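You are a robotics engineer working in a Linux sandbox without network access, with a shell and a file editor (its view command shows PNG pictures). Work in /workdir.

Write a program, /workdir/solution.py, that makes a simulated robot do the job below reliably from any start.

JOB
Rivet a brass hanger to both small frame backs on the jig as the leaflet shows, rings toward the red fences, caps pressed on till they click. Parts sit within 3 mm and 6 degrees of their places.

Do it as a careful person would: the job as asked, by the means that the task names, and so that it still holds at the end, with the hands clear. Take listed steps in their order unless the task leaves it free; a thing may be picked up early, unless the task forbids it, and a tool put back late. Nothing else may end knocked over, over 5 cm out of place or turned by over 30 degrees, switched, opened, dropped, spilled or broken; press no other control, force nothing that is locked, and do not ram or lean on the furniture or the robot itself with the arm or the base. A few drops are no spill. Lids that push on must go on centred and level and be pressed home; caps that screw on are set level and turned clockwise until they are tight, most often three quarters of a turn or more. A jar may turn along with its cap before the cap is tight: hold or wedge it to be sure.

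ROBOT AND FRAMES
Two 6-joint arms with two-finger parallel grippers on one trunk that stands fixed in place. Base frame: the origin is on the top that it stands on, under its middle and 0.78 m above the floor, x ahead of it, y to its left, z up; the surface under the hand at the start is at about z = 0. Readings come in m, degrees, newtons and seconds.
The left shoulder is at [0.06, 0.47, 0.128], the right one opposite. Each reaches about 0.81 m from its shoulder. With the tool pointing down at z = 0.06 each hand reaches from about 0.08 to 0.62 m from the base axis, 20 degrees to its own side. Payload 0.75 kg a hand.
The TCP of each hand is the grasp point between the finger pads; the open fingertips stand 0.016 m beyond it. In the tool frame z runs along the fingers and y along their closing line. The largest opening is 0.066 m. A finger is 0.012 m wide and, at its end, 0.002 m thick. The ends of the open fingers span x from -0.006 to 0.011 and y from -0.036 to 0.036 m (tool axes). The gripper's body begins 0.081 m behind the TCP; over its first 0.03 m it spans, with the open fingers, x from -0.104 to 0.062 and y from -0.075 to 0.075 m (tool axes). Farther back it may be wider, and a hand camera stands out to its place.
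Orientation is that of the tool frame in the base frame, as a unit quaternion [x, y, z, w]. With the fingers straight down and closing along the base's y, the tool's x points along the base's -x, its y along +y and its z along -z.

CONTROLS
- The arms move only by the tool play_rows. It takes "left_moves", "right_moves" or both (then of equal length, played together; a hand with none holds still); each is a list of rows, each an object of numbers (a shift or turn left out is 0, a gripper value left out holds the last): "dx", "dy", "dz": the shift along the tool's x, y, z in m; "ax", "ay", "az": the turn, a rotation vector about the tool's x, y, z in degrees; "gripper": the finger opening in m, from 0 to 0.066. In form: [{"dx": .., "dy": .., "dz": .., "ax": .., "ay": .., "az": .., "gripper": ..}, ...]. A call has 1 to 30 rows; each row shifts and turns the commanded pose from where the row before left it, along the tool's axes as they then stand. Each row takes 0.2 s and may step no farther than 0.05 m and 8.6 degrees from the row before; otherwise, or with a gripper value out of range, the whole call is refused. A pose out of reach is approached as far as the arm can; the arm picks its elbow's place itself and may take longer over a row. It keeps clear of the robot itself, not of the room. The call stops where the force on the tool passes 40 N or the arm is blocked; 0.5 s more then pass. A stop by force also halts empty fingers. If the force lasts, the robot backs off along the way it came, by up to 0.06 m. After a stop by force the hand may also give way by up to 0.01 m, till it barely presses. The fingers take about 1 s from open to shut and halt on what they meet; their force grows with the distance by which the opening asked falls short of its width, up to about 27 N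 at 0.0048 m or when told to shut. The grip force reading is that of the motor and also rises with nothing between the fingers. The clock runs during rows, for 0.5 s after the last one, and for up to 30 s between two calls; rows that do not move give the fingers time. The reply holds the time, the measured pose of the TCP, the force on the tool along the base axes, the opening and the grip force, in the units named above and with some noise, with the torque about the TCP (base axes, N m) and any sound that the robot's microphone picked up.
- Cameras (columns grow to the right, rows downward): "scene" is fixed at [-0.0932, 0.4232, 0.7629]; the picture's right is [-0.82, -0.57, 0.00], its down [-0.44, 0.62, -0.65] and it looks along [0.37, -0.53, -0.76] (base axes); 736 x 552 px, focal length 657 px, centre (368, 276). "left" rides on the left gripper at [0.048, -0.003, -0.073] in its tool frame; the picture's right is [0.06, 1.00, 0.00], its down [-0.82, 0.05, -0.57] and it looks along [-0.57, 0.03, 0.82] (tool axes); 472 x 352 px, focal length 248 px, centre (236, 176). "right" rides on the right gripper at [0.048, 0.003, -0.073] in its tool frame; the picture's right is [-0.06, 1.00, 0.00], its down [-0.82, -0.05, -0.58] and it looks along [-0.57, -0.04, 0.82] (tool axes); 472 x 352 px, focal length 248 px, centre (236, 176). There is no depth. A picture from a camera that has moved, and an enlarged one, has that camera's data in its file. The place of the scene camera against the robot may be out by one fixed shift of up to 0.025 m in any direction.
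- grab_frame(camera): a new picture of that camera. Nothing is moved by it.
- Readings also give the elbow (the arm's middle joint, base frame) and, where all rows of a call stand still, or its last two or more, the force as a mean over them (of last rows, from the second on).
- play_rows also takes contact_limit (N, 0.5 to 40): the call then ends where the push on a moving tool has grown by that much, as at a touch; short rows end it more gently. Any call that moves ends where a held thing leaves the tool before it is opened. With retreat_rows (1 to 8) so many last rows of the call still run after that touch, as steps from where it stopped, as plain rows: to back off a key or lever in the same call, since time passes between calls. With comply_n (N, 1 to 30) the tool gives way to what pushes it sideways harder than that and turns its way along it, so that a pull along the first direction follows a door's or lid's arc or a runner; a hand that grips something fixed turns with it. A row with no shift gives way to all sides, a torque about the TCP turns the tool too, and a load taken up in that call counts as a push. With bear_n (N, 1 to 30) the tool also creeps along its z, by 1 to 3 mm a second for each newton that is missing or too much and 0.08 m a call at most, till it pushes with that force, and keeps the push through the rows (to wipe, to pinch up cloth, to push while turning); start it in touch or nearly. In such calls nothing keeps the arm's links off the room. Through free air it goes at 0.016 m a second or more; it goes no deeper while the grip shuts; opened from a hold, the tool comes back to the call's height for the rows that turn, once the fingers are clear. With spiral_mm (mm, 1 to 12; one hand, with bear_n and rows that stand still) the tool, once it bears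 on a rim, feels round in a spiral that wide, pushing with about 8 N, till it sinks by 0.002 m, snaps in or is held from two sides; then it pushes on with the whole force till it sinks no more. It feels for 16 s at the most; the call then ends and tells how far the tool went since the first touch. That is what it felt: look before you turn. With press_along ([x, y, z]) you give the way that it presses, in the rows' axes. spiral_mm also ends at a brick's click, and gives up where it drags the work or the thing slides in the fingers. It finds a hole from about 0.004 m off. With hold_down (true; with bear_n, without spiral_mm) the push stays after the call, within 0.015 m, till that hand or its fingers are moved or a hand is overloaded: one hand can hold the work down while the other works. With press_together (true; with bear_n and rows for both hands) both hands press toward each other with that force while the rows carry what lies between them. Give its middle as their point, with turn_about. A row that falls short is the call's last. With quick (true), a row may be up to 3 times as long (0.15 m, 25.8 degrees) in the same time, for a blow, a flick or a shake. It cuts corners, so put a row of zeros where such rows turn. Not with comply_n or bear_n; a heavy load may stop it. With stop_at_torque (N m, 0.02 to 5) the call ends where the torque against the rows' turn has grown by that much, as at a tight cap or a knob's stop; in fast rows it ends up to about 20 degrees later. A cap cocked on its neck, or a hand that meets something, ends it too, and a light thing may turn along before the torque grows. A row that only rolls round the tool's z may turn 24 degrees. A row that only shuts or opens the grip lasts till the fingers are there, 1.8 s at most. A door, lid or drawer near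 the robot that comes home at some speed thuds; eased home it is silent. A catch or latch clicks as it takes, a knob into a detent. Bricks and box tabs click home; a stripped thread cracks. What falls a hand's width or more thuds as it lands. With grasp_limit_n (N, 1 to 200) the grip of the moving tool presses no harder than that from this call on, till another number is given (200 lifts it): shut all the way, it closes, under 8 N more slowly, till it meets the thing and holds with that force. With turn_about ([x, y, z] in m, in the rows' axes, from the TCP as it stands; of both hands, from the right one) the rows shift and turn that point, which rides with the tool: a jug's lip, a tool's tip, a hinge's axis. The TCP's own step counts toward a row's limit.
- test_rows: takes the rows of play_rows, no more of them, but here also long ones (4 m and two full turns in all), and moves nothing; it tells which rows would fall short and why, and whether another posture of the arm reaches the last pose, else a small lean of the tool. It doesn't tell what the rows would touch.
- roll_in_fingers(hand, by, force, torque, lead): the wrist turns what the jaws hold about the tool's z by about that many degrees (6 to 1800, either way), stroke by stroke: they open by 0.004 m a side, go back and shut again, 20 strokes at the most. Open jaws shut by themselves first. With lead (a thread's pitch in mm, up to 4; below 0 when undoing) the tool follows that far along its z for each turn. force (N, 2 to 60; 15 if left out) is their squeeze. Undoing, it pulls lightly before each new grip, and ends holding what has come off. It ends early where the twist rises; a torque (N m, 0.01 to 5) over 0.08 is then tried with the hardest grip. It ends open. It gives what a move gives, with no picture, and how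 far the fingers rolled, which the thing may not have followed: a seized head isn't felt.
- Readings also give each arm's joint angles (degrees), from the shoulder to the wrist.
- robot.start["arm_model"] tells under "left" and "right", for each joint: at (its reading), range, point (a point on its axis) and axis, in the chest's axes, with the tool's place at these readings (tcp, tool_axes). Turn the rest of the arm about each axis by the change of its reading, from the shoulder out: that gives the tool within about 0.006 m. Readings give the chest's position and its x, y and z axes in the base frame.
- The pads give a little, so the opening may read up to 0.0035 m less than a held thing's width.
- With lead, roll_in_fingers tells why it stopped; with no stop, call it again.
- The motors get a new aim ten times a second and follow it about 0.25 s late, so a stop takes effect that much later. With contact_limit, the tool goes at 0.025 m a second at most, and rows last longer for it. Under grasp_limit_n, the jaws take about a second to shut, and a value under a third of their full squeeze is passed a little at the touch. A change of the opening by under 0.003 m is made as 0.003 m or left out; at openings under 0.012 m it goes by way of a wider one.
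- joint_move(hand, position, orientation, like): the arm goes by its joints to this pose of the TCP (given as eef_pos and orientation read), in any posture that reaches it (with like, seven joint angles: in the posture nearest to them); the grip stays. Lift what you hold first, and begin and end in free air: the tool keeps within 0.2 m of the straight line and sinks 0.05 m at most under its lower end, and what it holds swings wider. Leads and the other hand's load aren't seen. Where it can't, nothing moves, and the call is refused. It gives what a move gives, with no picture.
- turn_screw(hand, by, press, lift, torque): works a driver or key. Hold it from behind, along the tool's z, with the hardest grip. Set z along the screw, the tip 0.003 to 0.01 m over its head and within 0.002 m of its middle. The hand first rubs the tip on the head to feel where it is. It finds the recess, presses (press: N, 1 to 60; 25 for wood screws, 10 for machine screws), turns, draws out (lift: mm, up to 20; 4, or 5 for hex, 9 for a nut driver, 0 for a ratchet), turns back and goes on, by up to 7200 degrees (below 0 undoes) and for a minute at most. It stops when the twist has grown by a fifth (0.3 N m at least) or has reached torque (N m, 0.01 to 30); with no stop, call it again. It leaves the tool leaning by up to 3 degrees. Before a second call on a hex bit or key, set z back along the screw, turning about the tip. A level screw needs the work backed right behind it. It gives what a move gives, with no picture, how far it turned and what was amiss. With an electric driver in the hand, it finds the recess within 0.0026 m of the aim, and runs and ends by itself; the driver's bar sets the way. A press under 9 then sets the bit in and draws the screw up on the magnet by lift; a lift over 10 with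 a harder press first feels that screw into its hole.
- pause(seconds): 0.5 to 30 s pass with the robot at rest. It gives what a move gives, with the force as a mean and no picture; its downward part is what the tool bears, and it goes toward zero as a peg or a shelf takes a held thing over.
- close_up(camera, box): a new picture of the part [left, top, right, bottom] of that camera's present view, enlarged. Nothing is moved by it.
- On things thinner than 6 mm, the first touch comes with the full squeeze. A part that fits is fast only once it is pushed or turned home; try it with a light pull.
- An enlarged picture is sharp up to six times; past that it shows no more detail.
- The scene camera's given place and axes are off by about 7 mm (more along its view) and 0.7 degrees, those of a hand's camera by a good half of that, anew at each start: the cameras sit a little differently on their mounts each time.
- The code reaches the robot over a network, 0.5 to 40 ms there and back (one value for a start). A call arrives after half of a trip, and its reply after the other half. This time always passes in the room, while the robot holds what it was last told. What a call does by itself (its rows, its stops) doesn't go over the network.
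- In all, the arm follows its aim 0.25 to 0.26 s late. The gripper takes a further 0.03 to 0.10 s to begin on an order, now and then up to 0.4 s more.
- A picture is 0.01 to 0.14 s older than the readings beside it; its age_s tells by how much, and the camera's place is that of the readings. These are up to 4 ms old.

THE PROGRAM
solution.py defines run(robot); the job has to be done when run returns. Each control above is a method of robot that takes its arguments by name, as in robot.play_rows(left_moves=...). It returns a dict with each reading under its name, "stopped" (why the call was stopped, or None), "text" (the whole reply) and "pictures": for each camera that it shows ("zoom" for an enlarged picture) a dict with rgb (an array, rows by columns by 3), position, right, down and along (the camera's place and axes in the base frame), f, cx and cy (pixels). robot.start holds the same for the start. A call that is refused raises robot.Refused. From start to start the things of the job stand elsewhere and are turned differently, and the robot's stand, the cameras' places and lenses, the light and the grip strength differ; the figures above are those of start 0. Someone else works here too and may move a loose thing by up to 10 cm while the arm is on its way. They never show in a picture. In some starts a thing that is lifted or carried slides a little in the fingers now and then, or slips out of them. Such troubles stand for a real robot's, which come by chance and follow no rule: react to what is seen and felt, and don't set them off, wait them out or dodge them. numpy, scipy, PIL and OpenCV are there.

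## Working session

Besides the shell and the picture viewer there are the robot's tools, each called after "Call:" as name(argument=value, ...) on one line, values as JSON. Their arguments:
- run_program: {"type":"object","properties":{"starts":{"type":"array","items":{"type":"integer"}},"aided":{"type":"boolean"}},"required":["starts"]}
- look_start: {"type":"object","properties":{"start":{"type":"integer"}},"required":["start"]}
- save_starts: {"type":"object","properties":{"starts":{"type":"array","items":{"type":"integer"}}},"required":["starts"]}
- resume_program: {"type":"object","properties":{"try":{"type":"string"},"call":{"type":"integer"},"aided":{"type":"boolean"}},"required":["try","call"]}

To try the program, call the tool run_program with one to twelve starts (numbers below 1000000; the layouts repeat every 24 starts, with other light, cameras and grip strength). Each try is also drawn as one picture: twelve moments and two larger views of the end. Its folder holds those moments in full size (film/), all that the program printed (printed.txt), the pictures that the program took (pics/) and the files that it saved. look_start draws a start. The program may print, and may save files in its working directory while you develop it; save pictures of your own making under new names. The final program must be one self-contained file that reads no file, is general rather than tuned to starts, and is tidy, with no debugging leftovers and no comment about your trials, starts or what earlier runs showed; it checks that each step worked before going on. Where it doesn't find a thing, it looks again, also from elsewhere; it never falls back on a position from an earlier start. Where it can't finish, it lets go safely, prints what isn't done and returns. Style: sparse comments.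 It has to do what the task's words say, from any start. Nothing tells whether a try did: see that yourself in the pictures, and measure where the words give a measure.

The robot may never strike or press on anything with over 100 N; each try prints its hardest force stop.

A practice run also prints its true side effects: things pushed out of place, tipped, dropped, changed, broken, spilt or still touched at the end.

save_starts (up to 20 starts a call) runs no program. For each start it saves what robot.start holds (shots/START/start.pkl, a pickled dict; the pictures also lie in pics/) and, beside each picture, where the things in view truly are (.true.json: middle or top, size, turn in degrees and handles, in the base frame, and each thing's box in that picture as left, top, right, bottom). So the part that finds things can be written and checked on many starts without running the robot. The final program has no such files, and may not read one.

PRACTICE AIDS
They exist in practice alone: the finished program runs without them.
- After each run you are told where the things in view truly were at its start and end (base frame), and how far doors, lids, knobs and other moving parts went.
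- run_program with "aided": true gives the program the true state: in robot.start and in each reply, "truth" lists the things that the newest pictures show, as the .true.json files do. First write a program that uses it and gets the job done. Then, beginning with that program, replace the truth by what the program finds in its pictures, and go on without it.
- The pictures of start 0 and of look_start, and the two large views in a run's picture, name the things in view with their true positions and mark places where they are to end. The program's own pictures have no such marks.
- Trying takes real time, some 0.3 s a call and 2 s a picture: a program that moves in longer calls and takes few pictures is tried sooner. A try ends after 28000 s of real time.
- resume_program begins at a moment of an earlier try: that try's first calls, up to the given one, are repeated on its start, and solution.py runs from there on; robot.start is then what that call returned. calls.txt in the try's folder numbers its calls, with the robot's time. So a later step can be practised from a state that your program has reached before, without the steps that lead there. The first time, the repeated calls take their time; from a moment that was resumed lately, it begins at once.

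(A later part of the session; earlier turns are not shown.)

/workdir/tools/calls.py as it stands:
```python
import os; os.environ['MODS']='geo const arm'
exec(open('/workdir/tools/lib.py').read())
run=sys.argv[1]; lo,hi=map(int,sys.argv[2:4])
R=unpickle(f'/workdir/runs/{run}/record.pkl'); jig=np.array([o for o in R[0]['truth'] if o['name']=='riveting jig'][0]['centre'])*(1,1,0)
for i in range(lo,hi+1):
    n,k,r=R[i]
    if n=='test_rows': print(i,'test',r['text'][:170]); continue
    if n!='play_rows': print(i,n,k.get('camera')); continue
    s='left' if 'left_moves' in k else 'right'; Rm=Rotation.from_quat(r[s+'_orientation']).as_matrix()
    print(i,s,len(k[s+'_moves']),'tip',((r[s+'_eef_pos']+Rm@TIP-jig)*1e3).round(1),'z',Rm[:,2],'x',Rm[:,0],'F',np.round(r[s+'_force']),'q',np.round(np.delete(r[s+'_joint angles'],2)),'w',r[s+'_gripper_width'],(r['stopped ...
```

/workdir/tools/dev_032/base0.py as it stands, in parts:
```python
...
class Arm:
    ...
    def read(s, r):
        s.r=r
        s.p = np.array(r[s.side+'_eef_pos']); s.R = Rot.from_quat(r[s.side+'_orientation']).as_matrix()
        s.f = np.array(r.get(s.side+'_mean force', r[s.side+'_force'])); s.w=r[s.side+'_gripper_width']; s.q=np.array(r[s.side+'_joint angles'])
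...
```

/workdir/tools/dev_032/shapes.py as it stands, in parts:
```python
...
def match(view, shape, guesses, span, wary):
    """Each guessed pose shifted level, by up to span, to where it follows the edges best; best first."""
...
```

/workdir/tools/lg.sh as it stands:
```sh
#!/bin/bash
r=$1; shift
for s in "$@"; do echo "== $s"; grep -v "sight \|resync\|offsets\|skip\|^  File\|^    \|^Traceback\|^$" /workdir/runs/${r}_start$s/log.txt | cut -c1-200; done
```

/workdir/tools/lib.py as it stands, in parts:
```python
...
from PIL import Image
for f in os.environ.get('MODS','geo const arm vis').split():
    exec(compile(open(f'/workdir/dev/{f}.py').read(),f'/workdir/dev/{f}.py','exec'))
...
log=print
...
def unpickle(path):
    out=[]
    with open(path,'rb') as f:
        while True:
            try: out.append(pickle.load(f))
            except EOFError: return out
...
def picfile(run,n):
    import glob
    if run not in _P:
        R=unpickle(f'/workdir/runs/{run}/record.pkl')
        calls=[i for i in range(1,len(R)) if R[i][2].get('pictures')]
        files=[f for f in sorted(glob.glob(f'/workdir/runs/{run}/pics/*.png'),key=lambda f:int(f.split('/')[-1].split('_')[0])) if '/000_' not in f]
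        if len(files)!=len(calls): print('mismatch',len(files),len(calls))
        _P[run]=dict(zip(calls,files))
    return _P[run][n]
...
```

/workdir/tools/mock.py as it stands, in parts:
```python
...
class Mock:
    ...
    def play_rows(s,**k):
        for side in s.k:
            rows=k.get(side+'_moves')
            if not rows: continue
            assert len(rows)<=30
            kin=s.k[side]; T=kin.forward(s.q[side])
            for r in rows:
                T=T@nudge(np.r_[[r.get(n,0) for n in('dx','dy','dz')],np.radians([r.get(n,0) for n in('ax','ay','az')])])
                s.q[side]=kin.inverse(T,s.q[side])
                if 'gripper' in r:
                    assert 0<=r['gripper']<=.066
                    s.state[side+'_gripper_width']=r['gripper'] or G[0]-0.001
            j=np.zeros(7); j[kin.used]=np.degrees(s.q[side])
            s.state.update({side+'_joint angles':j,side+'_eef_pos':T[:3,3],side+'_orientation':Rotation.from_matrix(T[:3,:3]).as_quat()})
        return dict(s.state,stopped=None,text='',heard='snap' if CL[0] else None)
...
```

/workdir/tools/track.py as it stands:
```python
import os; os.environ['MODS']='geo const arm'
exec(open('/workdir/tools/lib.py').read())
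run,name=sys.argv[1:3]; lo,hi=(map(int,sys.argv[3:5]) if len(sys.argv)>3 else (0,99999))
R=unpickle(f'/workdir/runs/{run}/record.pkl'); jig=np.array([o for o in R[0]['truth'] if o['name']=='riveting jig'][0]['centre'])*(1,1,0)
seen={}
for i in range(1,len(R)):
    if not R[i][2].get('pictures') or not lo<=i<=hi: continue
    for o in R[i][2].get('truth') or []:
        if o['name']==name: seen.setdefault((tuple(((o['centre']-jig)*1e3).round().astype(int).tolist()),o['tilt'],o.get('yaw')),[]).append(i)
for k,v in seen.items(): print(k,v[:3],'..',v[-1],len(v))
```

```bash
cd /workdir && tools/lg.sh 033 319 | sed -n '/set_cap -1/,$p' | cut -c1-170; python3 tools/track.py 033_start319 "brass hanger" 480 700; python3 tools/track.py 033_start319 "rivet cap" 480 700;  python3 tools/track.py 033_start319 "press rivet" 480 700
```

```text
[440] ----- set_cap -1
[442] survey right [   6.41 -230.62  251.68] 0
[445] identify cap [0.58 0.51 0.17] [  70.5  -147.98   16.99] 0 -154 cap z17 t0 d1
[448] identify cap [0.66 0.64 0.32] [  70.05 -147.4    17.04] 0 -99 cap z17 t0 d1
[448] found [  70.05 -147.4    17.04] 0
[451] pick right cap 0 75 0 False 25 [ 0.  0. -0.] seen 0.63 [ 0.13 -0.21 -0.47]
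[452] poise 0 [-0.01  0.34 -0.24] elbow 96
[453] at [-0.14 -0.09  0.39]
[455] in hand [0.78 0.74] 0.0131 [-0.21 -0.06 -0.06] 0 cap z17 t0 d1 17
[457] in hand [0.75 0.71] 0.0131 [-0.03 -0.01 -0.07] 0 cap z17 t0 d1 42
[460] target 0.48 [-0.55 -0.16  0.  ]
[461] in hand [0.69 0.64] 0.0131 [ 0.04 -0.01 -0.07] 0 cap z83 t0 d1 82
[465] poise 2 [0.   0.14 0.34] elbow 82
[467] in hand [0.73 0.48 0.7 ] 0.0131 [ 0.07 -0.   -0.06] 2 cap z69 t1 d1 59
[467] down 0.6 [ 0.19 -0.38 -6.38] 2 [-4.37 -5.44 -0.35]
[472] inspect cap 0.66 [-0.84 -0.33 -0.04] [0.63 0.01 0.  ]
[472] ----- press_cap -1
[475] inspect cap 0.75 [-0.69 -0.48 -0.2 ] [ 0.46 -0.59  0.  ]
[479] poise 1 [ 0.24 -0.44  0.62] elbow 82
[481] press 8 [0.14 1.22 0.86] [-0.7  -1.2   4.26]
[482] press 14 [-0.33  0.95  0.39] [-0.57 -1.9  11.7 ]
[483] REPLY None snap
[483] press 19 [ 0.18  0.76 -0.51] [ 3.57  2.48 17.93]
[487] inspect cap 0.71 [-0.29 -0.04 -0.44] [ 0.58 -0.64 -0.  ]
[487] ----- set_cap 1
[491] survey left [  8.29 226.05 242.99] 0
[494] identify cap [0.19 0.19 0.17] [228.61 178.31   0.1 ] 90 -179 -
[495] identify cap [0.11 0.15 0.  ] [169.15 205.01   0.1 ] 90 -133 -
[496] identify cap [0.24 0.16 0.13] [205.2  209.98   0.1 ] 90 177 -
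[497] identify cap [0.11 0.18 0.  ] [218.24 215.38   0.1 ] 90 173 -
[498] identify cap [0.43 0.41 0.33] [147.61 147.93   5.  ] 0 112 cap z5 t0 d0
[502] identify cap [0.4  0.44 0.2 ] [149.07 146.48   5.01] 0 104 cap z5 t0 d2
[502] found [149.07 146.48   5.01] 0
[506] pick left cap 0 0 12 False 25 [0. 0. 0.] seen 0.51 [-0.13  0.61  0.9 ]
[508] poise 1 [-0.71  0.26  0.28] elbow 60
[509] at [ 0.36 -0.07 -0.69]
[511] in hand [0.41 0.37] 0.0133 [ 0.71  0.09 -0.13] 0 cap z5 t0 d0 6
[513] in hand [0.72 0.69] 0.0133 [-0.06  0.01  0.1 ] 0 cap z27 t0 d0 27
[516] target 0.63 [-0.04 -0.71  0.  ]
[517] in hand [0.68 0.64] 0.0133 [-0.01  0.01  0.07] 0 cap z83 t0 d0 83
[525] poise 6 [ 0.27 -0.16 -0.25] elbow 62
[527] in hand [0.72 0.   0.67] 0.0133 [-0.05  0.01  0.06] 2 rivet z53 t1 d0 60
[527] down 1.3 [ 0.33 -0.32 -5.76] 2 [-6.21  9.4  -0.98]
[532] inspect cap 0.7 [ 0.31 -1.22  0.33] [-0.45 -0.47 -0.  ]
[532] ----- press_cap 1
[535] inspect cap 0.69 [ 0.37 -1.07 -0.2 ] [-0.75  0.18  0.  ]
[540] poise 2 [ 0.56 -0.19  0.33] elbow 61
[542] press 8 [0.99 1.75 0.69] [-2.26  1.17  7.83]
[543] press 14 [1.16 3.82 0.55] [ 0.53 -3.07 13.95]
[544] press 19 [0.67 4.32 1.04] [-1.04 -2.37 17.22]
[545] press 24 [0.39 4.39 0.92] [ 1.5  -6.03 23.29]
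[546] press 28 [0.15 4.75 0.8 ] [ 2.6  -7.31 25.62]
[547] press 32 [-0.26  4.53  0.66] [ 3.18 -7.73 28.43]
[548] press 34 [-0.47  4.5   0.53] [ 2.75 -6.41 28.99]
[549] ----- press_cap 1
[552] inspect cap 0.69 [-0.71  1.57 -0.15] [-0.5  -0.51 -0.  ]
[557] poise 2 [-0.26 -0.47  0.89] elbow 63
[559] press 8 [-0.04  1.89  0.75] [-3.29  2.92  6.23]
[560] press 14 [-0.08  3.13  0.8 ] [ 0.28 -3.38 13.87]
[561] press 19 [-0.36  3.57  0.99] [-1.66 -2.13 15.56]
[562] press 24 [-0.72  3.92  0.87] [ 2.5  -8.13 21.56]
[563] press 28 [-1.05  3.64  0.85] [ 1.74 -6.35 24.18]
[564] press 32 [-1.24  3.56  0.72] [ 3.09 -7.92 27.76]
[565] press 34 [-1.33  3.72  0.69] [ 3.72 -8.09 29.5 ]
[566] ----- press_cap 1
[569] inspect cap 0.68 [-0.54  1.43  0.06] [-0.29 -0.7  -0.  ]
[573] poise 1 [-0.15  0.61 -0.07] elbow 62
[575] press 8 [1.06 2.34 1.03] [-2.73  1.74  6.56]
[576] press 14 [0.81 3.83 0.9 ] [-0.76 -1.51 12.66]
[577] press 19 [0.22 4.43 0.98] [-1.97 -1.04 14.58]
[578] press 24 [-0.05  4.53  1.18] [-0.24 -3.62 19.73]
[579] press 28 [-0.25  4.55  1.08] [ 1.25 -5.06 23.5 ]
[580] press 32 [-0.28  4.59  0.72] [ 0.44 -3.57 25.82]
[581] press 34 [-0.38  4.61  0.66] [  5.3  -10.07  30.36]
[582] ----- press_cap 1
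[585] inspect cap 0.7 [-0.77  1.36  0.04] [-0.51 -0.54 -0.  ]
[588] poise 0 [-0.01 -0.27  0.18] elbow 62
[590] press 8 [0.59 1.67 0.76] [-1.97  1.07  7.11]
[591] press 14 [0.74 3.47 0.7 ] [-2.93  0.98 12.12]
[592] press 19 [0.25 3.91 1.08] [-1.9  -1.23 15.2 ]
[593] press 24 [-0.32  4.32  1.06] [-2.44 -0.52 18.48]
[594] press 28 [-0.55  4.47  1.04] [ 0.6  -4.1  21.99]
[595] press 32 [-0.63  4.75  1.  ] [ 1.99 -6.28 26.73]
[596] press 34 [-0.72  4.62  0.98] [ 2.9  -6.33 28.73]
[597] ----- press_cap 1
[600] inspect cap 0.67 [-0.94  1.8   0.08] [-0.39 -0.67 -0.  ]
[607] poise 4 [-0.4  -0.35 -0.29] elbow 57
[609] press 8 [-1.56 -1.04  0.31] [-1.39  3.53  6.71]
[610] press 14 [-2.46 -0.72  0.11] [ 0.72  1.43 13.17]
[611] press 19 [-2.71 -0.16  0.42] [-0.37  3.92 15.59]
[612] REPLY None snap
[612] press 24 [-2.52  0.33 -0.5 ] [ 3.22 -1.79 21.88]
[616] inspect cap 0.66 [-1.18  1.48 -0.93] [-0.68 -0.72 -0.  ]
[618] END {1: [], -1: []}
((57, 63, 54), 0, -90.0) [487, 492, 493] .. 535 17
((56, -65, 54), 0, -90.0) [487, 492, 493] .. 535 17
((56, 68, 54), 0, -80.0) [552] .. 552 1
((56, -64, 54), 0, -90.0) [552, 569, 585] .. 600 4
((55, 69, 54), 0, -79.0) [569] .. 569 1
((55, 69, 54), 0, -78.0) [585] .. 585 1
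((55, 71, 54), 0, -73.0) [600] .. 600 1
((54, 71, 54), 0, -72.0) [616] .. 616 1
((55, -64, 54), 0, -90.0) [616] .. 616 1
((149, 147, 5), 0, -95.0) [487, 492, 493] .. 506 10
((39, -64, 58), 0, 51.0) [487, 492, 493] .. 569 19
((148, 146, 5), 0, -95.0) [511] .. 511 1
((148, 147, 27), 0, -95.0) [513] .. 513 1
((45, 53, 83), 0, -156.0) [516, 517] .. 517 2
((40, 63, 59), 2, -156.0) [527] .. 527 1
((40, 63, 59), 0, -156.0) [532, 535] .. 535 2
((40, 65, 59), 0, -163.0) [552] .. 552 1
((39, 65, 59), 0, -170.0) [569] .. 569 1
((39, 65, 59), 0, -174.0) [585] .. 585 1
((39, -63, 58), 0, 51.0) [585, 600, 616] .. 616 3
((39, 65, 59), 0, -180.0) [600] .. 600 1
((39, 65, 58), 0, -177.0) [616] .. 616 1
((40, 63, 53), 0, 76.0) [487, 492, 493] .. 535 16
((39, -64, 53), 0, -36.0) [487, 492, 493] .. 569 19
((40, 63, 53), 1, 76.0) [527] .. 527 1
((40, 65, 53), 0, 74.0) [552] .. 552 1
((39, 65, 53), 0, 73.0) [569, 585] .. 585 2
((39, -63, 53), 0, -36.0) [585, 600, 616] .. 616 3
((39, 65, 53), 0, 72.0) [600] .. 600 1
((39, 65, 53), 0, 74.0) [616] .. 616 1
```

```bash
cd /workdir && cat > tools/presses.py <<'E'
import os; os.environ['MODS']='geo const arm'
exec(open('/workdir/tools/lib.py').read())
import glob,re
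for f in sorted(glob.glob('/workdir/runs/*/log.txt')):
    run=f.split('/')[-2]
    if not int(sys.argv[1])<=int(run[:3])<=int(sys.argv[2]): continue
    L=open(f).read().splitlines(); groups=[]; side=0; R=None
    for l in L:
        m=re.match(r'\[(\d+)\] ----- press_cap (-?1)',l)
        if m: groups.append([int(m[2]),[],False,0])
        m=re.match(r'\[(\d+)\] poise .* elbow (\d+)',l)
        if m and groups and not groups[-1][1]: groups[-1][3]=int(m[2])
        m=re.match(r'\[(\d+)\] press (\d+) \[(.*?)\] \[(.*?)\]',l)
        if m: groups[-1][1].append((int(m[1]),int(m[2]),np.array(m[3].split(),float),np.array(m[4].split(),float)))
    if not groups: continue
    R=unpickle(f.replace('log.txt','record.pkl'))
    for side,st,_,el in groups:
        if not st: continue
        n,k,r=R[st[0][0]]; s='left' if 'left_moves' in k else 'right'; M=Rotation.from_quat(r[s+'_orientation']).as_matrix()
        click=any('snap' in str(R[i][2].get('heard')) for i,*_ in st)
        print(run[:3],run[9:].rjust(3),'LR'[side<0],s[0],'el',el,'z',M[:2,2].round(1),'hx',round(np.degrees(np.arctan2(M[1,0],M[0,0]))),'F',st[-1][1],'ok' if click else 'NO',st[0][2][:2].round(1),st[-1][2][:2].round(1),st[-1][3].round(0))
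E
python3 tools/presses.py 22 33
```

```text
022   0 L l el 55 z [0. 0.] hx 122 F 19 ok [-0.7 -0.4] [-1.3 -0.3] [-0.  1. 15.]
022  11 R r el 90 z [ 0.1 -0.1] hx -120 F 19 ok [-0.3  0.6] [-0.6 -0.3] [ 1. -2. 16.]
022  11 L r el 51 z [ 0.1 -0. ] hx -121 F 14 ok [-0.5  0.3] [-0.2  0. ] [ 5.  6. 15.]
022  17 R r el 92 z [-0.  0.] hx -124 F 24 ok [1.7 1. ] [1.3 0.4] [-2. -1. 20.]
022  17 L l el 55 z [0. 0.] hx 117 F 19 ok [-1.6 -0.2] [-2.3  0.2] [ 4. -6. 18.]
022  20 R r el 91 z [ 0. -0.] hx -119 F 19 ok [1.4 0.2] [1.  0.2] [ 3.  3. 20.]
022   3 R r el 92 z [-0.  0.] hx -123 F 19 ok [ 1.  -0.4] [ 0.9 -1.4] [-2. -1. 16.]
022   3 L l el 56 z [0.1 0. ] hx 117 F 14 ok [-0.1  0.2] [-0.   0.2] [-1.  5. 11.]
022   7 R r el 81 z [ 0. -0.] hx -145 F 24 ok [-0.3 -0.4] [-0.8 -0.4] [ 4.  3. 22.]
022   7 L l el 44 z [-0.  0.] hx 2 F 19 ok [ 0.  -0.4] [0.2 0.1] [-2.  2. 16.]
023   0 R r el 92 z [0.1 0. ] hx -120 F 19 ok [0.2 0.5] [-0.3 -0.4] [ 3.  3. 16.]
023   0 L l el 55 z [0. 0.] hx 122 F 19 ok [ 0.1 -0. ] [-0.   0.7] [-0.  2. 16.]
023  10 R r el 92 z [-0.  0.] hx -124 F 19 ok [ 2.8 -0.7] [ 2.5 -1.4] [-3. -1. 17.]
023  12 R r el 82 z [-0.  0.] hx -121 F 19 ok [1.6 0.6] [ 1.6 -0. ] [ 1.  3. 18.]
023  13 R r el 91 z [ 0. -0.] hx -122 F 14 ok [-0.2  1.5] [-0.4  1.4] [ 3.  2. 13.]
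023  14 R r el 91 z [-0.1  0. ] hx -126 F 19 ok [ 2.2 -0.1] [ 2.1 -0.7] [-1.  1. 18.]
023  14 L l el 57 z [ 0. -0.] hx 124 F 19 ok [-0.1 -0.2] [-0.5  0.2] [ 4. -6. 18.]
023  16 R r el 91 z [ 0. -0.] hx -123 F 19 ok [ 0.5 -0.2] [-0.3 -0.7] [ 2.  3. 17.]
023  16 L l el 55 z [0. 0.] hx 115 F 19 ok [0.6 0.2] [-0.1  1. ] [ 1. -2. 16.]
023  18 R r el 91 z [ 0. -0.] hx -123 F 19 ok [0. 0.] [-0.2 -0.2] [ 2.  3. 16.]
023  18 L l el 57 z [ 0. -0.] hx 117 F 19 ok [-0.3 -0.8] [-0.4 -0.1] [ 2. -3. 18.]
023  19 R r el 81 z [ 0. -0.] hx -119 F 24 ok [ 0.5 -0. ] [ 0.3 -0.3] [ 4.  3. 21.]
023  19 L l el 45 z [0. 0.] hx 0 F 19 ok [0.9 0.6] [1.3 0.6] [-2.  3. 15.]
023  20 R r el 91 z [ 0. -0.] hx -120 F 24 ok [ 0.4 -0. ] [-0.1 -0.8] [ 4.  3. 24.]
023  22 R r el 92 z [0.1 0. ] hx -121 F 19 ok [-1.1  0.6] [-1.4  0.1] [ 1. -0. 18.]
023  22 L l el 55 z [0. 0.] hx 124 F 24 ok [ 0.3 -0.4] [0.2 0.1] [ 4. -5. 25.]
023   5 R r el 91 z [ 0. -0.] hx -122 F 24 ok [0.2 0.7] [-0.2  0.2] [ 3.  2. 24.]
023   5 L l el 56 z [-0. -0.] hx 116 F 14 ok [0.8 0.6] [1.  0.8] [ 1. -2. 11.]
023   8 R r el 91 z [0.1 0. ] hx -116 F 24 ok [-0.2  0.3] [-1.4 -0.8] [ 7.  6. 20.]
023   8 L l el 59 z [ 0. -0.] hx 119 F 24 ok [0.7 1.1] [-0.3  1.4] [ 4. -9. 21.]
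024   1 R r el 91 z [-0.  0.] hx -121 F 24 ok [0.  0.2] [ 0.5 -0.5] [ 2.  4. 24.]
024   1 L l el 56 z [0.1 0. ] hx 118 F 19 ok [ 0.2 -0.9] [-0.7  0.2] [ 3. -3. 18.]
024  10 R r el 92 z [-0.  0.] hx -124 F 19 ok [ 0.9 -0.2] [ 0.6 -0.5] [-0.  2. 16.]
024  10 L l el 56 z [0. 0.] hx 122 F 14 ok [0.6 0.4] [0.2 0.8] [ 4. -5. 15.]
024  12 R r el 82 z [-0.  0.] hx -121 F 19 ok [0.4 0.1] [ 0.3 -0.2] [ 2.  3. 18.]
024  12 L l el 41 z [0. 0.] hx -94 F 19 ok [0.6 0.3] [0.2 0.5] [ 0. -1. 20.]
024  13 R r el 91 z [ 0. -0.] hx -122 F 14 ok [1.2 0.7] [0.6 0.6] [ 3.  3. 16.]
024  13 L l el 56 z [0. 0.] hx 120 F 19 ok [ 0.  -1.4] [-0.  -1.4] [-3.  7. 18.]
024  15 R r el 92 z [-0.  0.] hx -121 F 24 ok [ 0.6 -0.4] [-0.4 -1.1] [ 1.  3. 20.]
024  15 L l el 56 z [-0.  0.] hx 119 F 19 ok [1.7 0.7] [1.9 0.6] [-3.  4. 17.]
024   2 R r el 89 z [ 0. -0.] hx -120 F 19 ok [0.7 0.8] [ 0.2 -0.4] [ 0. -1. 19.]
024   2 L l el 56 z [0. 0.] hx 120 F 19 ok [0.4 0.9] [0.1 1.3] [ 4. -6. 19.]
024  20 R r el 91 z [ 0. -0.] hx -119 F 19 ok [0.6 0.2] [-0.  -0.2] [ 1.  1. 17.]
024  20 L r el 52 z [ 0. -0.] hx -120 F 19 ok [-0.8  0.8] [-0.7  0.3] [ 2.  1. 16.]
024  21 R r el 92 z [0. 0.] hx -121 F 19 ok [0.8 0.1] [ 0.  -0.4] [ 2.  2. 17.]
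024  21 L l el 55 z [0. 0.] hx 114 F 19 ok [ 0.5 -0.9] [ 0.1 -0.6] [ 4. -6. 20.]
024  23 R r el 92 z [-0.  0.] hx -123 F 19 ok [0.1 0.2] [-0.5 -0.7] [ 2.  3. 16.]
024  23 L l el 55 z [-0.  0.] hx 122 F 14 ok [1.1 0.2] [1.2 0.4] [ 3. -6. 15.]
024   4 R r el 91 z [-0. -0.] hx -122 F 19 ok [0.5 0.9] [0.3 0.4] [ 1.  3. 17.]
024   4 L r el 52 z [-0. -0.] hx -121 F 19 ok [1.1 0.3] [1.8 0.4] [-0.  0. 20.]
024   6 R r el 90 z [ 0. -0.] hx -117 F 24 ok [0.2 0.9] [0.2 0.3] [ 0. -1. 23.]
024   6 L l el 54 z [0.1 0. ] hx 116 F 24 ok [-0.9 -0.3] [-0.9  0.4] [-1.  6. 21.]
024   9 R r el 81 z [-0. -0.] hx -120 F 19 ok [1.4 0.6] [1.2 0.4] [-0.  1. 17.]
024   9 L l el 43 z [0. 0.] hx 4 F 19 ok [-0.1  0.2] [-0.4  0.2] [ 5. -5. 19.]
025  24 R r el 92 z [0.1 0. ] hx -120 F 19 ok [-0.1  0.7] [-1.4 -0. ] [ 2.  1. 16.]
025  24 L l el 55 z [0. 0.] hx 122 F 24 ok [-0.1  0.5] [-0.5  0.7] [ 1. -1. 22.]
025  25 R r el 91 z [-0.  0.] hx -121 F 24 ok [0.1 0.5] [-0.2 -0.5] [ 4.  6. 23.]
025  25 L l el 56 z [ 0.1 -0. ] hx 119 F 24 ok [-0.2 -0.1] [-0.2  0.7] [ 2. -1. 21.]
025  27 R r el 93 z [-0.  0.] hx -123 F 19 ok [ 0.8 -0.1] [ 0.6 -0.8] [-3. -2. 15.]
025  27 L r el 55 z [-0.  0.] hx -123 F 19 ok [ 0.8 -0.3] [ 0.9 -0. ] [-4. -6. 16.]
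025  28 R r el 90 z [-0. -0.] hx -122 F 19 ok [ 0.8 -0.4] [ 0.7 -0.7] [-2. -2. 15.]
025  28 L r el 52 z [-0. -0.] hx -121 F 19 ok [ 0.9 -0.2] [ 0.8 -0. ] [ 3.  5. 19.]
025  29 R r el 91 z [ 0. -0.] hx -122 F 19 ok [1.7 0.3] [ 1.5 -0.2] [ 3.  4. 18.]
025  29 L l el 56 z [-0. -0.] hx 116 F 24 ok [ 0.9 -0.4] [ 0.6 -0.1] [-0. -0. 23.]
025  31 R r el 81 z [ 0. -0.] hx -145 F 24 ok [-0.2  1. ] [-1.2  0.7] [ 2. -0. 22.]
025  31 L l el 61 z [-0.  -0.2] hx -178 F 34 NO [1.5 1.3] [-0.3  4.8] [  5. -10.  30.]
025  31 L l el 62 z [-0.  -0.2] hx -178 F 19 ok [1.3 1. ] [0.6 3. ] [ 0. -4. 16.]
025  35 R r el 90 z [ 0.1 -0.1] hx -119 F 19 ok [0.6 0.2] [-0.2 -0.6] [ 4.  2. 18.]
025  35 L l el 55 z [-0.  0.] hx 121 F 24 ok [0.8 0.2] [1.1 0.8] [-0. -0. 22.]
025  36 R r el 82 z [-0.  0.] hx -120 F 24 ok [ 0.8 -0.3] [ 0.8 -0.6] [ 1.  3. 20.]
025  36 L l el 60 z [ 0.  -0.2] hx 176 F 14 ok [1.  0.6] [0.6 1.2] [ 0. -2. 12.]
025  39 R r el 92 z [-0.  0.] hx -121 F 24 ok [0.6 1.6] [0.1 0.8] [ 0.  1. 21.]
025  39 L l el 56 z [-0. -0.] hx 119 F 24 ok [ 0.  -0.4] [0.7 0.4] [-0. -1. 23.]
025  41 R r el 92 z [-0.  0.] hx -124 F 19 ok [ 0.2 -0.2] [-0.  -0.8] [ 3.  5. 18.]
025  41 L l el 56 z [0. 0.] hx 117 F 24 ok [0.2 0. ] [-0.1  0.4] [ 4. -5. 23.]
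025  43 R r el 81 z [ 0. -0.] hx -119 F 24 ok [0.8 0.8] [0.2 0.7] [-2. -3. 20.]
025  43 L l el 62 z [ 0.  -0.2] hx 180 F 19 ok [0.6 1.2] [-0.3  3.6] [  7. -12.  18.]
025  44 R r el 91 z [ 0. -0.] hx -119 F 24 ok [0.7 0.1] [ 0.2 -0.4] [ 4.  4. 24.]
025  44 L r el 52 z [ 0. -0.] hx -120 F 19 ok [0.1 0.4] [0.6 0.2] [-0. -1. 16.]
026 103 R r el 82 z [ 0. -0.] hx -145 F 14 ok [0.7 0.2] [ 0.4 -0.3] [ 0. -1. 12.]
026 104 R r el 91 z [ 0.1 -0. ] hx -116 F 24 ok [0.  0.1] [-1.4 -0.9] [ 4.  2. 19.]
026 104 L l el 59 z [-0.  -0.1] hx 119 F 24 ok [-0.4 -0.3] [-1.1  0.5] [  5. -10.  24.]
026 109 R r el 91 z [ 0. -0.] hx -122 F 24 ok [ 0.2 -0.6] [-1.7 -1. ] [ 6.  6. 22.]
026 110 R r el 91 z [-0.1  0. ] hx -126 F 34 NO [0.8 0.2] [ 0.7 -0. ] [-1.  1. 36.]
026 110 R r el 91 z [-0.1  0. ] hx -126 F 32 NO [1.5 0.6] [ 0.9 -0. ] [-1.  1. 35.]
026 110 R r el 91 z [-0.1  0. ] hx -126 F 34 NO [0.3 0.1] [ 0.5 -0.5] [ 0.  2. 37.]
026 110 R r el 91 z [-0.1  0. ] hx -126 F 34 NO [0.5 0.2] [ 0.2 -0.7] [ 0.  1. 37.]
026 110 R r el 91 z [-0.1  0. ] hx -126 F 34 NO [1. 0.] [ 0.6 -0.3] [-1. -0. 32.]
026 110 R r el 91 z [-0.1 -0. ] hx -126 F 34 NO [0.4 0.6] [0.  0.1] [ 1.  3. 37.]
026 110 R r el 91 z [-0.1  0. ] hx -126 F 34 NO [0.8 0.4] [ 0.7 -0.2] [ 2.  4. 38.]
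026 110 R r el 91 z [-0.1 -0. ] hx -126 F 32 NO [0.  0.2] [-0.4 -0.5] [ 0.  2. 36.]
026 110 L l el 57 z [ 0. -0.] hx 124 F 24 ok [0.5 0.7] [-0.3  1.2] [-2.  2. 20.]
026 112 L l el 55 z [0. 0.] hx 115 F 19 ok [0.8 0.6] [-0.1  0.6] [-0.  2. 16.]
026 114 L l el 57 z [ 0. -0.] hx 117 F 24 ok [ 0.  -0.4] [0.3 0.7] [ 3. -5. 21.]
026 117 R r el 92 z [0. 0.] hx -120 F 19 ok [ 0.6 -0.3] [-0.5 -1.4] [ 3.  4. 15.]
026 117 L l el 55 z [0. 0.] hx 114 F 32 NO [ 0.3 -0.6] [-0.2  0. ] [ 6. -9. 37.]
026 117 L l el 56 z [0. 0.] hx 114 F 34 NO [-0.1 -0.4] [-0.6  0.1] [ 3. -5. 37.]
026 117 L l el 56 z [0. 0.] hx 114 F 34 NO [ 0.6 -0.2] [0.1 0.1] [ 1. -0. 34.]
026 117 L l el 56 z [0. 0.] hx 114 F 34 NO [0.2 0.2] [-0.3  0.6] [-1.  3. 33.]
026 117 L l el 56 z [0. 0.] hx 114 F 34 NO [ 0.2 -0. ] [-0.2  0.4] [ 1. -2. 35.]
026 117 L l el 56 z [0. 0.] hx 114 F 34 NO [ 0.4 -0.1] [-0.1  0.4] [ 1. -2. 34.]
026 117 L l el 56 z [0. 0.] hx 114 F 34 NO [-0.1 -0. ] [-0.7  0.6] [-1.  2. 31.]
026 117 L l el 56 z [0. 0.] hx 114 F 34 NO [ 0.8 -0.6] [ 0.5 -0.1] [ 4. -7. 36.]
029 125 R r el 90 z [ 0. -0.] hx -121 F 19 ok [-0.3  0.6] [-1.3  0. ] [ 5.  5. 17.]
029 125 L l el 56 z [-0. -0.] hx 116 F 19 ok [-0.  -0.2] [0.1 0.7] [ 3. -6. 18.]
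029 132 R r el 82 z [-0.  0.] hx -121 F 19 ok [ 0.8 -0.2] [ 0.4 -1.1] [ 2.  3. 17.]
029 132 L l el 59 z [ 0.  -0.2] hx 176 F 24 ok [0.8 0. ] [-0.4  2.5] [ 0. -3. 22.]
029 134 R r el 91 z [-0.1  0. ] hx -126 F 24 ok [1.2 0.3] [1.2 0.2] [-1.  1. 21.]
029 134 L l el 57 z [ 0. -0.] hx 124 F 19 ok [0.2 0.5] [-0.3  0.9] [ 3. -6. 18.]
030 139 R r el 81 z [ 0. -0.] hx -119 F 24 ok [ 0.9 -0.3] [-0.1 -0.8] [ 2.  2. 22.]
030 139 L l el 62 z [ 0.  -0.2] hx 180 F 24 ok [0.8 0.9] [-0.1  3.8] [ 4. -9. 21.]
030 151 R r el 81 z [ 0. -0.] hx -145 F 24 ok [0.  0.2] [-0.5 -0.9] [ 6.  5. 23.]
030 151 L l el 62 z [-0.  -0.2] hx -178 F 14 ok [1.3 0.6] [0.9 1. ] [ 1. -4. 12.]
030 156 R r el 82 z [-0.  0.] hx -121 F 19 ok [0.7 0.4] [ 0.5 -0.5] [ 0.  2. 17.]
030 156 L l el 59 z [ 0.  -0.2] hx 176 F 19 ok [0.5 1.4] [0.3 3. ] [ 0. -2. 15.]
031 145 R r el 92 z [-0.  0.] hx -121 F 24 ok [0.6 0.4] [0.4 0.1] [ 1.  2. 20.]
031 145 L l el 56 z [0.1 0. ] hx 118 F 19 ok [-0.1 -0.5] [-0.4  0.1] [ 1.  0. 17.]
031 146 R r el 90 z [ 0. -0.] hx -120 F 19 ok [0.5 1.4] [0.4 1.6] [ 2.  1. 17.]
031 146 L l el 56 z [ 0. -0.] hx 120 F 14 ok [ 1.5 -0.5] [ 1.1 -0.2] [ 1. -1. 12.]
031 147 R r el 92 z [-0.  0.] hx -123 F 24 ok [0.7 0.5] [ 0.6 -0.2] [ 3.  5. 25.]
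031 147 L l el 55 z [0.1 0. ] hx 117 F 14 ok [-0.8 -0.8] [-1.1 -0.6] [ 1. -1. 12.]
031 150 R r el 90 z [ 0. -0.] hx -117 F 19 ok [1.2 0.3] [ 0.6 -0.2] [ 2.  2. 17.]
031 150 L l el 54 z [0.1 0. ] hx 116 F 19 ok [ 0.8 -0.3] [0.4 0.5] [ 3. -4. 18.]
031 151 R r el 81 z [ 0. -0.] hx -145 F 24 ok [ 1.4 -0.7] [ 1.  -1.2] [ 6.  5. 21.]
031 151 L l el 61 z [-0.  -0.2] hx -178 F 14 ok [0.3 2. ] [0.2 3.5] [ 3. -8. 13.]
031 153 R r el 80 z [-0. -0.] hx -120 F 24 ok [1.4 0.7] [0.9 0. ] [-4. -3. 23.]
031 153 L l el 62 z [ 0.2 -0.1] hx 63 F 19 ok [-1.3  0.4] [-2.9  2.5] [ 4. -2. 16.]
033 319 R r el 82 z [ 0. -0.] hx -145 F 19 ok [0.1 1.2] [0.2 0.8] [ 4.  2. 18.]
033 319 L l el 61 z [-0.  -0.2] hx -179 F 34 NO [1.  1.8] [-0.5  4.5] [ 3. -6. 29.]
033 319 L l el 63 z [-0.  -0.2] hx -179 F 34 NO [-0.   1.9] [-1.3  3.7] [ 4. -8. 30.]
033 319 L l el 62 z [-0.  -0.2] hx -179 F 34 NO [1.1 2.3] [-0.4  4.6] [  5. -10.  30.]
033 319 L l el 62 z [-0.  -0.2] hx -178 F 34 NO [0.6 1.7] [-0.7  4.6] [ 3. -6. 29.]
033 319 L l el 57 z [ 0.2 -0. ] hx 93 F 24 ok [-1.6 -1. ] [-2.5  0.3] [ 3. -2. 22.]
```

```bash
cd /workdir && python3 tools/calls.py 033_start319 536 548; python3 tools/calls.py 033_start319 606 613;  python3 tools/calls.py 033_start319 478 484
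```

```text
536 test every row is in reach
537 left 27 tip [40.2 67.4 78.2] z [-0.03 -0.22 -0.98] x [-1.   -0.03  0.04] F [ 2. -4.  3.] q [52. 38. 60. 10. 74. 52.] w 0.0 
538 left 6 tip [40.5 66.5 69.1] z [-0.02 -0.23 -0.97] x [-1.   -0.04  0.03] F [-7.  9. -2.] q [52. 38. 62. 10. 71. 52.] w 0.0 
539 left 6 tip [41.6 65.9 67.2] z [-0.03 -0.23 -0.97] x [-1.   -0.04  0.04] F [-8.  9. -2.] q [52. 38. 61. 10. 72. 52.] w 0.0 
540 left 6 tip [42.  66.3 65.8] z [-0.03 -0.22 -0.97] x [-1.   -0.04  0.03] F [-7. 10. -2.] q [52. 38. 62. 10. 71. 52.] w 0.0 
541 left 5 tip [42.2 66.  64.6] z [-0.03 -0.22 -0.98] x [-1.   -0.04  0.04] F [-8.  9.  1.] q [52. 39. 61. 10. 72. 52.] w 0.0 
542 left 4 tip [42.3 68.2 64.1] z [-0.02 -0.2  -0.98] x [-1.   -0.03  0.03] F [-3.  2.  8.] q [52. 39. 61.  8. 72. 52.] w 0.0 
543 left 4 tip [42.4 70.4 63.8] z [-0.   -0.18 -0.98] x [-1.   -0.01  0.01] F [ 4. -5. 14.] q [53. 39. 61.  7. 73. 52.] w 0.0 
544 left 4 tip [41.9 71.  64. ] z [ 0.02 -0.16 -0.99] x [-1.    0.   -0.02] F [-2. -2. 16.] q [53. 39. 61.  5. 73. 52.] w 0.0 
545 left 4 tip [41.6 71.2 63.8] z [ 0.04 -0.14 -0.99] x [-1.    0.02 -0.04] F [ 3. -8. 23.] q [54. 39. 61.  3. 73. 52.] w 0.0 
546 left 4 tip [41.3 71.6 63.5] z [ 0.05 -0.13 -0.99] x [-1.    0.03 -0.06] F [ 3. -7. 26.] q [54. 39. 61.  2. 73. 52.] w 0.0 
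547 left 4 tip [40.9 71.5 63.2] z [ 0.06 -0.12 -0.99] x [-1.    0.03 -0.07] F [ 4. -9. 29.] q [55. 39. 61.  1. 73. 52.] w 0.0 
548 left 4 tip [40.7 71.5 63. ] z [ 0.07 -0.11 -0.99] x [-1.    0.04 -0.08] F [ 3. -7. 30.] q [55. 39. 61.  0. 73. 53.] w 0.0 
606 left 6 tip [39.8 71.3 63.8] z [ 0.18 -0.01 -0.98] x [-0.04  1.   -0.01] F [-5.  9. -1.] q [ 59.  40.  57.  -9.  77. -27.] w 0.0 
607 left 6 tip [39.2 70.2 63.4] z [ 0.18 -0.01 -0.98] x [-0.04  1.   -0.01] F [-6. 10. -2.] q [ 59.  41.  57.  -9.  77. -27.] w 0.0 
608 left 5 tip [39.8 69.7 62.6] z [ 0.17  0.   -0.98] x [-0.04  1.   -0.  ] F [-6. 11.  1.] q [ 59.  42.  56.  -9.  78. -27.] w 0.0 
609 left 4 tip [38.1 69.4 62.2] z [ 0.16 -0.   -0.99] x [-0.04  1.   -0.01] F [-1.  3.  7.] q [ 59.  42.  56.  -8.  78. -27.] w 0.0 
610 left 4 tip [37.1 69.6 62.2] z [ 0.13 -0.01 -0.99] x [-0.06  1.   -0.02] F [-0.  4. 13.] q [ 58.  42.  56.  -6.  78. -27.] w 0.0 
611 left 4 tip [36.8 70.  62.7] z [ 0.1  -0.03 -0.99] x [-0.07  1.   -0.03] F [-0.  5. 15.] q [ 58.  42.  55.  -4.  79. -27.] w 0.0 
612 left 4 tip [37.  70.4 61.9] z [ 0.09 -0.04 -1.  ] x [-0.08  1.   -0.04] F [ 2.  1. 21.] q [ 57.  42.  55.  -3.  79. -28.] w 0.0 
613 left 8 tip [35.9 68.9 88. ] z [ 0.08 -0.04 -1.  ] x [-0.08  1.   -0.05] F [ 2.  1. -4.] q [ 57.  41.  51.  -2.  84. -28.] w 0.0 
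478 right 6 tip [ 40.5 -62.7  64.9] z [ 0.04 -0.02 -1.  ] x [-0.82 -0.58 -0.02] F [-4. -6. -1.] q [49. 26. 82. -2. 72. 14.] w 0.0 
479 right 6 tip [ 41.3 -63.4  64.6] z [ 0.04 -0.02 -1.  ] x [-0.82 -0.58 -0.02] F [-5. -5. -1.] q [49. 26. 82. -3. 72. 14.] w 0.0 
480 right 5 tip [ 42.  -61.8  63.1] z [ 0.04 -0.04 -1.  ] x [-0.82 -0.57 -0.01] F [-4. -6.  2.] q [49. 27. 81. -4. 72. 15.] w 0.0 
481 right 4 tip [ 41.3 -61.7  62.9] z [ 0.04 -0.04 -1.  ] x [-0.82 -0.57 -0.01] F [-1. -1.  6.] q [49. 27. 81. -3. 73. 15.] w 0.0 
482 right 4 tip [ 40.8 -62.   62.4] z [ 0.04 -0.04 -1.  ] x [-0.82 -0.57 -0.01] F [-2. -4. 11.] q [49. 27. 81. -3. 73. 15.] w 0.0 
483 right 4 tip [ 41.3 -62.3  61.4] z [ 0.03 -0.04 -1.  ] x [-0.82 -0.57 -0.  ] F [ 5.  3. 19.] q [49. 27. 81. -3. 73. 15.] w 0.0 
484 right 7 tip [ 41.6 -62.2  85.4] z [ 0.03 -0.04 -1.  ] x [-0.83 -0.56  0.  ] F [ 0.  0. -4.] q [49. 26. 78. -3. 77. 15.] w 0.0 
```

```bash
cd /workdir && tools/lg.sh 023 12 | tail -22 | cut -c1-170; diff <(grep -A22 "^def press_cap" tools/dev_024/job.py) <(grep -A22 "^def press_cap" tools/dev_025/job.py); diff <(grep -A9 "^def strain" tools/dev_024/small.py) <(grep -A9 "^def strain" tools/dev_025/small.py)
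```

```text
[577] identify cap [0.62 0.49] [135.18 -63.75  16.99] 0 cap z17 t0 d1
[577] found [135.18 -63.75  16.99] 0
[581] pick right cap 0 180 0 False seen 0.67 [-0.61 -0.17  0.35]
[583] poise 1 [0.08 0.63 0.47] elbow 64
[584] at [-0.27  0.8   0.83]
[586] in hand 0.72 0.0129 [ 0.86 -0.02 -0.09] free 0.72 [0.33 0.04 0.65] [ 0.  0. -0.] cap z17 t0 d1 z17
[588] in hand 0.69 0.0126 [ 0.05 -0.   -0.05] free 0.68 [0.15 0.04 0.32] [ 0.  0. -1.] cap z38 t0 d1 z39
[592] target 0.62 [-0.14  0.83 -0.  ]
[593] in hand 0.69 0.0126 [-0.   -0.   -0.01] free 0.68 [-0.    0.    0.08] [ 0. -0. -1.] cap z86 t0 d1 z86
[597] poise 2 [-0.07  0.44 -0.17] elbow 83
[599] in hand 0.74 0.0126 [ 0.03  0.01 -0.06] free 0.73 [-0.08 -0.13  0.35] [ 0. -0. -1.] rivet z53 t1 d1 z59
[599] down [-0.39  0.29 -6.44] 0.1 [-5.55 -6.64 -0.12]
[604] inspect cap 0.63 [-0.77  1.23  0.17] [ 0.65  0.17 -0.  ]
[604] ----- press_cap -1
[607] inspect cap 0.67 [-0.43  1.12 -0.13] [ 0.11 -0.73  0.  ]
[619] poise 9 [ 0.45  0.5  -0.18] elbow 82
[621] press 8 [1.58 0.55 0.82] [2.5  3.15 8.67]
[622] press 14 [1.91 0.15 0.5 ] [ 2.26  3.55 14.11]
[623] REPLY None snap
[623] press 19 [ 1.61 -0.04 -0.52] [ 1.07  2.68 18.29]
[627] inspect cap 0.72 [ 0.47 -0.06 -0.48] [ 0.55 -0.73 -0.  ]
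[629] END {1: ['hanger on the rivet', 'cap on the rivet', 'cap pressed home'], -1: []}
8,10c8,11
<     options = [(strain(room, arm, tip_at(facing(yaw), top), 0, 0), yaw) for yaw in range(0, 360, 30)]
<     for _, yaw in sorted(o for o in options if o[0] is not None):
<         G = tip_at(facing(yaw), top)
---
>     ways = itertools.product(range(0, 360, 30), (0, 12), (-90, 90))
>     options = [(strain(room, arm, tip_at(facing(*way), top), 0, 0), way) for way in ways]
>     for _, way in sorted((cost + way[1] / 30, way) for cost, way in options if cost is not None):
>         G = tip_at(facing(*way), top)
23d23
< 
7,8c7,8
<     return (max(0, 1 - free / 0.008) ** 2 * 3 + max(0, 1 - q[2]) * 2 + max(0, q[2] - 2.5) * 5 + max(0, 0.6 - q[4]) * 2
<             + 0.05 * abs(q[5]))
---
>     elbow = np.interp(q[2], (0.6, 0.8, 1, 2.5, 3), (2.8, 0.4, 0, 0, 2.5))
>     return max(0, 1 - free / 0.008) ** 2 * 3 + elbow + max(0, 0.6 - q[4]) * 2 + 0.05 * abs(q[5])
```

```bash
cd /workdir && cat dev/inject.py; for s in 110 117; do tools/lg.sh 026 $s | grep -E "^==|-----|REPLY|inspect (cap|hanger|back)|down|INJECT|inject" | cut -c1-150 | sed -n '1p;/set_back/,$p' | head -52 | tail -38; done
```

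```text
_play = Arm.play
PLAN = {}
def _inject(self, rows, **options):
    if not PLAN:
        rng = np.random.default_rng(int(abs(np.sum(self.robot.start["left_eef_pos"]) + np.sum(self.robot.start["right_force"])) * 1e4))
        PLAN.update({"frame back": [rng.integers(2), rng.uniform(0.05, 0.9)], "hanger": [rng.integers(2), rng.uniform(0.05, 0.9)]})
        if rng.uniform() < 0.5:
            PLAN.update({"frame back": [9, 0], "rivet": [rng.integers(2), rng.uniform(0.05, 0.9)], "cap": [rng.integers(2), rng.uniform(0.05, 0.9)]})
        log("PLAN", PLAN)
    name = self.held[0].name if self.held else None
    far = np.linalg.norm([[r.get(k, 0) for k in ("dx", "dy", "dz")] for r in rows], axis=1).sum()
    if name in PLAN and far > 0.06:
        PLAN[name][0] -= 1
        if PLAN[name][0] == -1:
            n = max(1, int(PLAN[name][1] * (len(rows) - 4)))
            _play(self, rows[:n], **options)
            log("INJECT", name, (self.tool() @ self.held[1])[:3, 3] * 1e3)
            _play(self, [{"gripper": float(self.width + 0.012)}, {}] + [{"dz": -0.025}] * (name == "frame back") + [{}] * 2)
            reply = dict(_play(self, [{"gripper": 0.0}, {}, {}]))
            reply["stopped"] = "the held thing left the tool"
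            return reply
    return _play(self, rows, **options)
Arm.play = _inject
[419] inspect hanger 0.08 [-0.95  0.5  -0.16] [-1.23 -0.65  0.02]
[422] inspect hanger 0.07 [-0.59  0.44  1.65] [-0.53  0.84  0.5 ]
[422] ----- set_hanger -1
[425] inspect hanger 0.12 [0.96 2.65 0.  ] [ 0.    0.   -0.13]
[455] down 0.5 [-0.06  0.23 -5.74] 1 [-3.85 -5.1  -0.28]
[460] inspect hanger 0.61 [-0.39  1.19 -0.16] [ 2.97 -2.2   0.32]
[460] ----- set_cap -1
[486] down 1.8 [ 0.65  0.66 -5.2 ] 2 [-4.65 -6.02  1.17]
[491] inspect cap 0.71 [0.24 0.9  0.54] [ 0.49 -4.78 -0.03]
[491] ----- press_cap -1
[494] inspect cap 0.63 [-0.25  0.98  0.34] [ 0.44 -4.15 -0.  ]
[507] ----- press_cap -1
[510] inspect cap 0.68 [0.23 0.27 0.55] [-1.22 -5.52  0.02]
[526] REPLY stopped in row 3 (right hand): the force on the tool passed its limit at 41 N (the readings are from after the stop); the commanded pose i
[527] ----- press_cap -1
[530] inspect cap 0.7 [-0.08  0.98  0.19] [ 1.57 -4.77  0.  ]
[544] ----- press_cap -1
[547] inspect cap 0.7 [0.14 0.2  0.23] [-1.17 -5.31  0.  ]
[560] ----- press_cap -1
[563] inspect cap 0.69 [0.36 0.35 0.33] [-1.04 -5.47  0.  ]
[578] ----- press_cap -1
[581] inspect cap 0.69 [0.35 0.24 0.33] [-1.01 -5.47 -0.  ]
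[599] ----- press_cap -1
[602] inspect cap 0.68 [0.26 0.29 0.59] [-1.32 -5.49  0.01]
[614] ----- press_cap -1
[617] inspect cap 0.68 [0.99 0.44 0.39] [-1.39 -5.49 -0.  ]
[631] REPLY stopped in row 3 (right hand): the force on the tool passed its limit at 40 N (the readings are from after the stop); the commanded pose i
[632] ----- set_cap 1
[654] INJECT cap [ 94.61 107.81  83.98]
[660] inspect cap 0.22 [-2.38 -0.53 -0.18] [ 1.75 -0.68 -0.  ]
[663] inspect cap 0.27 [-1.5   1.67 -0.1 ] [ 4.43 -3.08  0.02]
[663] ----- set_cap 1
[695] down 0.5 [ 0.28 -0.35 -6.47] 2 [-5.83 10.76 -1.19]
[700] inspect cap 0.75 [ 0.68  0.   -0.14] [-0.52 -0.5   0.  ]
[700] ----- press_cap 1
[703] inspect cap 0.68 [ 0.36 -0.31  0.08] [-0.76 -0.02  0.  ]
[713] REPLY None snap
[717] inspect cap 0.74 [-0.12  0.48 -0.83] [-0.83 -0.36  0.  ]
[318] inspect hanger 0.12 [-2.31  4.19 -0.  ] [0.   0.   0.24]
[351] down -0.6 [-0.21  0.38 -6.76] 2 [  9.72 -14.61   0.46]
[356] inspect hanger 0.56 [-0.77 -0.49 -0.57] [-4.67 -3.08 -0.81]
[356] ----- set_hanger -1
[361] inspect hanger 0.74 [0.17 0.27 0.05] [ 0.01  0.02 -0.36]
[380] down 0.6 [ 0.7   0.36 -5.6 ] 1 [-4.67 -6.41 -0.73]
[385] inspect hanger 0.67 [0.2  0.92 0.61] [-1.36  1.76  0.14]
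[385] ----- set_cap -1
[406] INJECT cap [ 117.05 -162.88   50.82]
[412] inspect cap 0.21 [-1.72 -1.03 -0.17] [-2.05 -2.8   0.02]
[415] inspect cap 0.18 [-5.03 -0.44 -0.19] [0.18 1.54 0.  ]
[415] ----- set_cap -1
[443] down 1.0 [ 0.34  0.17 -5.91] 1 [-3.26 -4.79  0.57]
[448] inspect cap 0.74 [0.22 1.09 0.25] [ 0.39 -0.7   0.  ]
[448] ----- press_cap -1
[451] inspect cap 0.66 [-0.12  1.08  0.33] [ 0.61 -0.03  0.  ]
[459] REPLY None snap
[463] inspect cap 0.75 [-0.48  0.08 -0.52] [ 0.58 -0.58 -0.  ]
[463] ----- set_cap 1
[493] down 1.5 [ 0.74 -0.11 -5.48] 1 [-6.05 11.36 -0.98]
[498] inspect cap 0.68 [-0.23 -0.55  0.38] [-0.23 -5.08 -0.  ]
[498] ----- press_cap 1
[501] inspect cap 0.62 [-0.27 -0.8   0.33] [-0.23 -4.43  0.  ]
[514] REPLY stopped in row 4 (left hand): the force on the tool passed its limit at 40 N (the readings are from after the stop); the commanded pose is
[515] ----- press_cap 1
[518] inspect cap 0.66 [-0.49 -0.61  0.34] [-1.68 -4.61  0.04]
[532] ----- press_cap 1
[535] inspect cap 0.67 [-0.74  0.22  0.33] [ 0.72 -5.35 -0.02]
[549] ----- press_cap 1
[552] inspect cap 0.44 [-1.05  0.71  0.12] [4.41 0.91 0.01]
[566] ----- press_cap 1
[569] inspect cap 0.66 [-0.57  0.62  0.54] [ 0.9  -5.04 -0.01]
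[585] ----- press_cap 1
[588] inspect cap 0.65 [-0.61  0.49  0.33] [ 1.2  -5.22 -0.  ]
[602] ----- press_cap 1
[605] inspect cap 0.66 [-0.39  0.19  0.51] [ 0.5  -5.13 -0.  ]
[618] ----- press_cap 1
[621] inspect cap 0.65 [-0.54  0.93  0.39] [ 1.42 -5.12 -0.  ]
```

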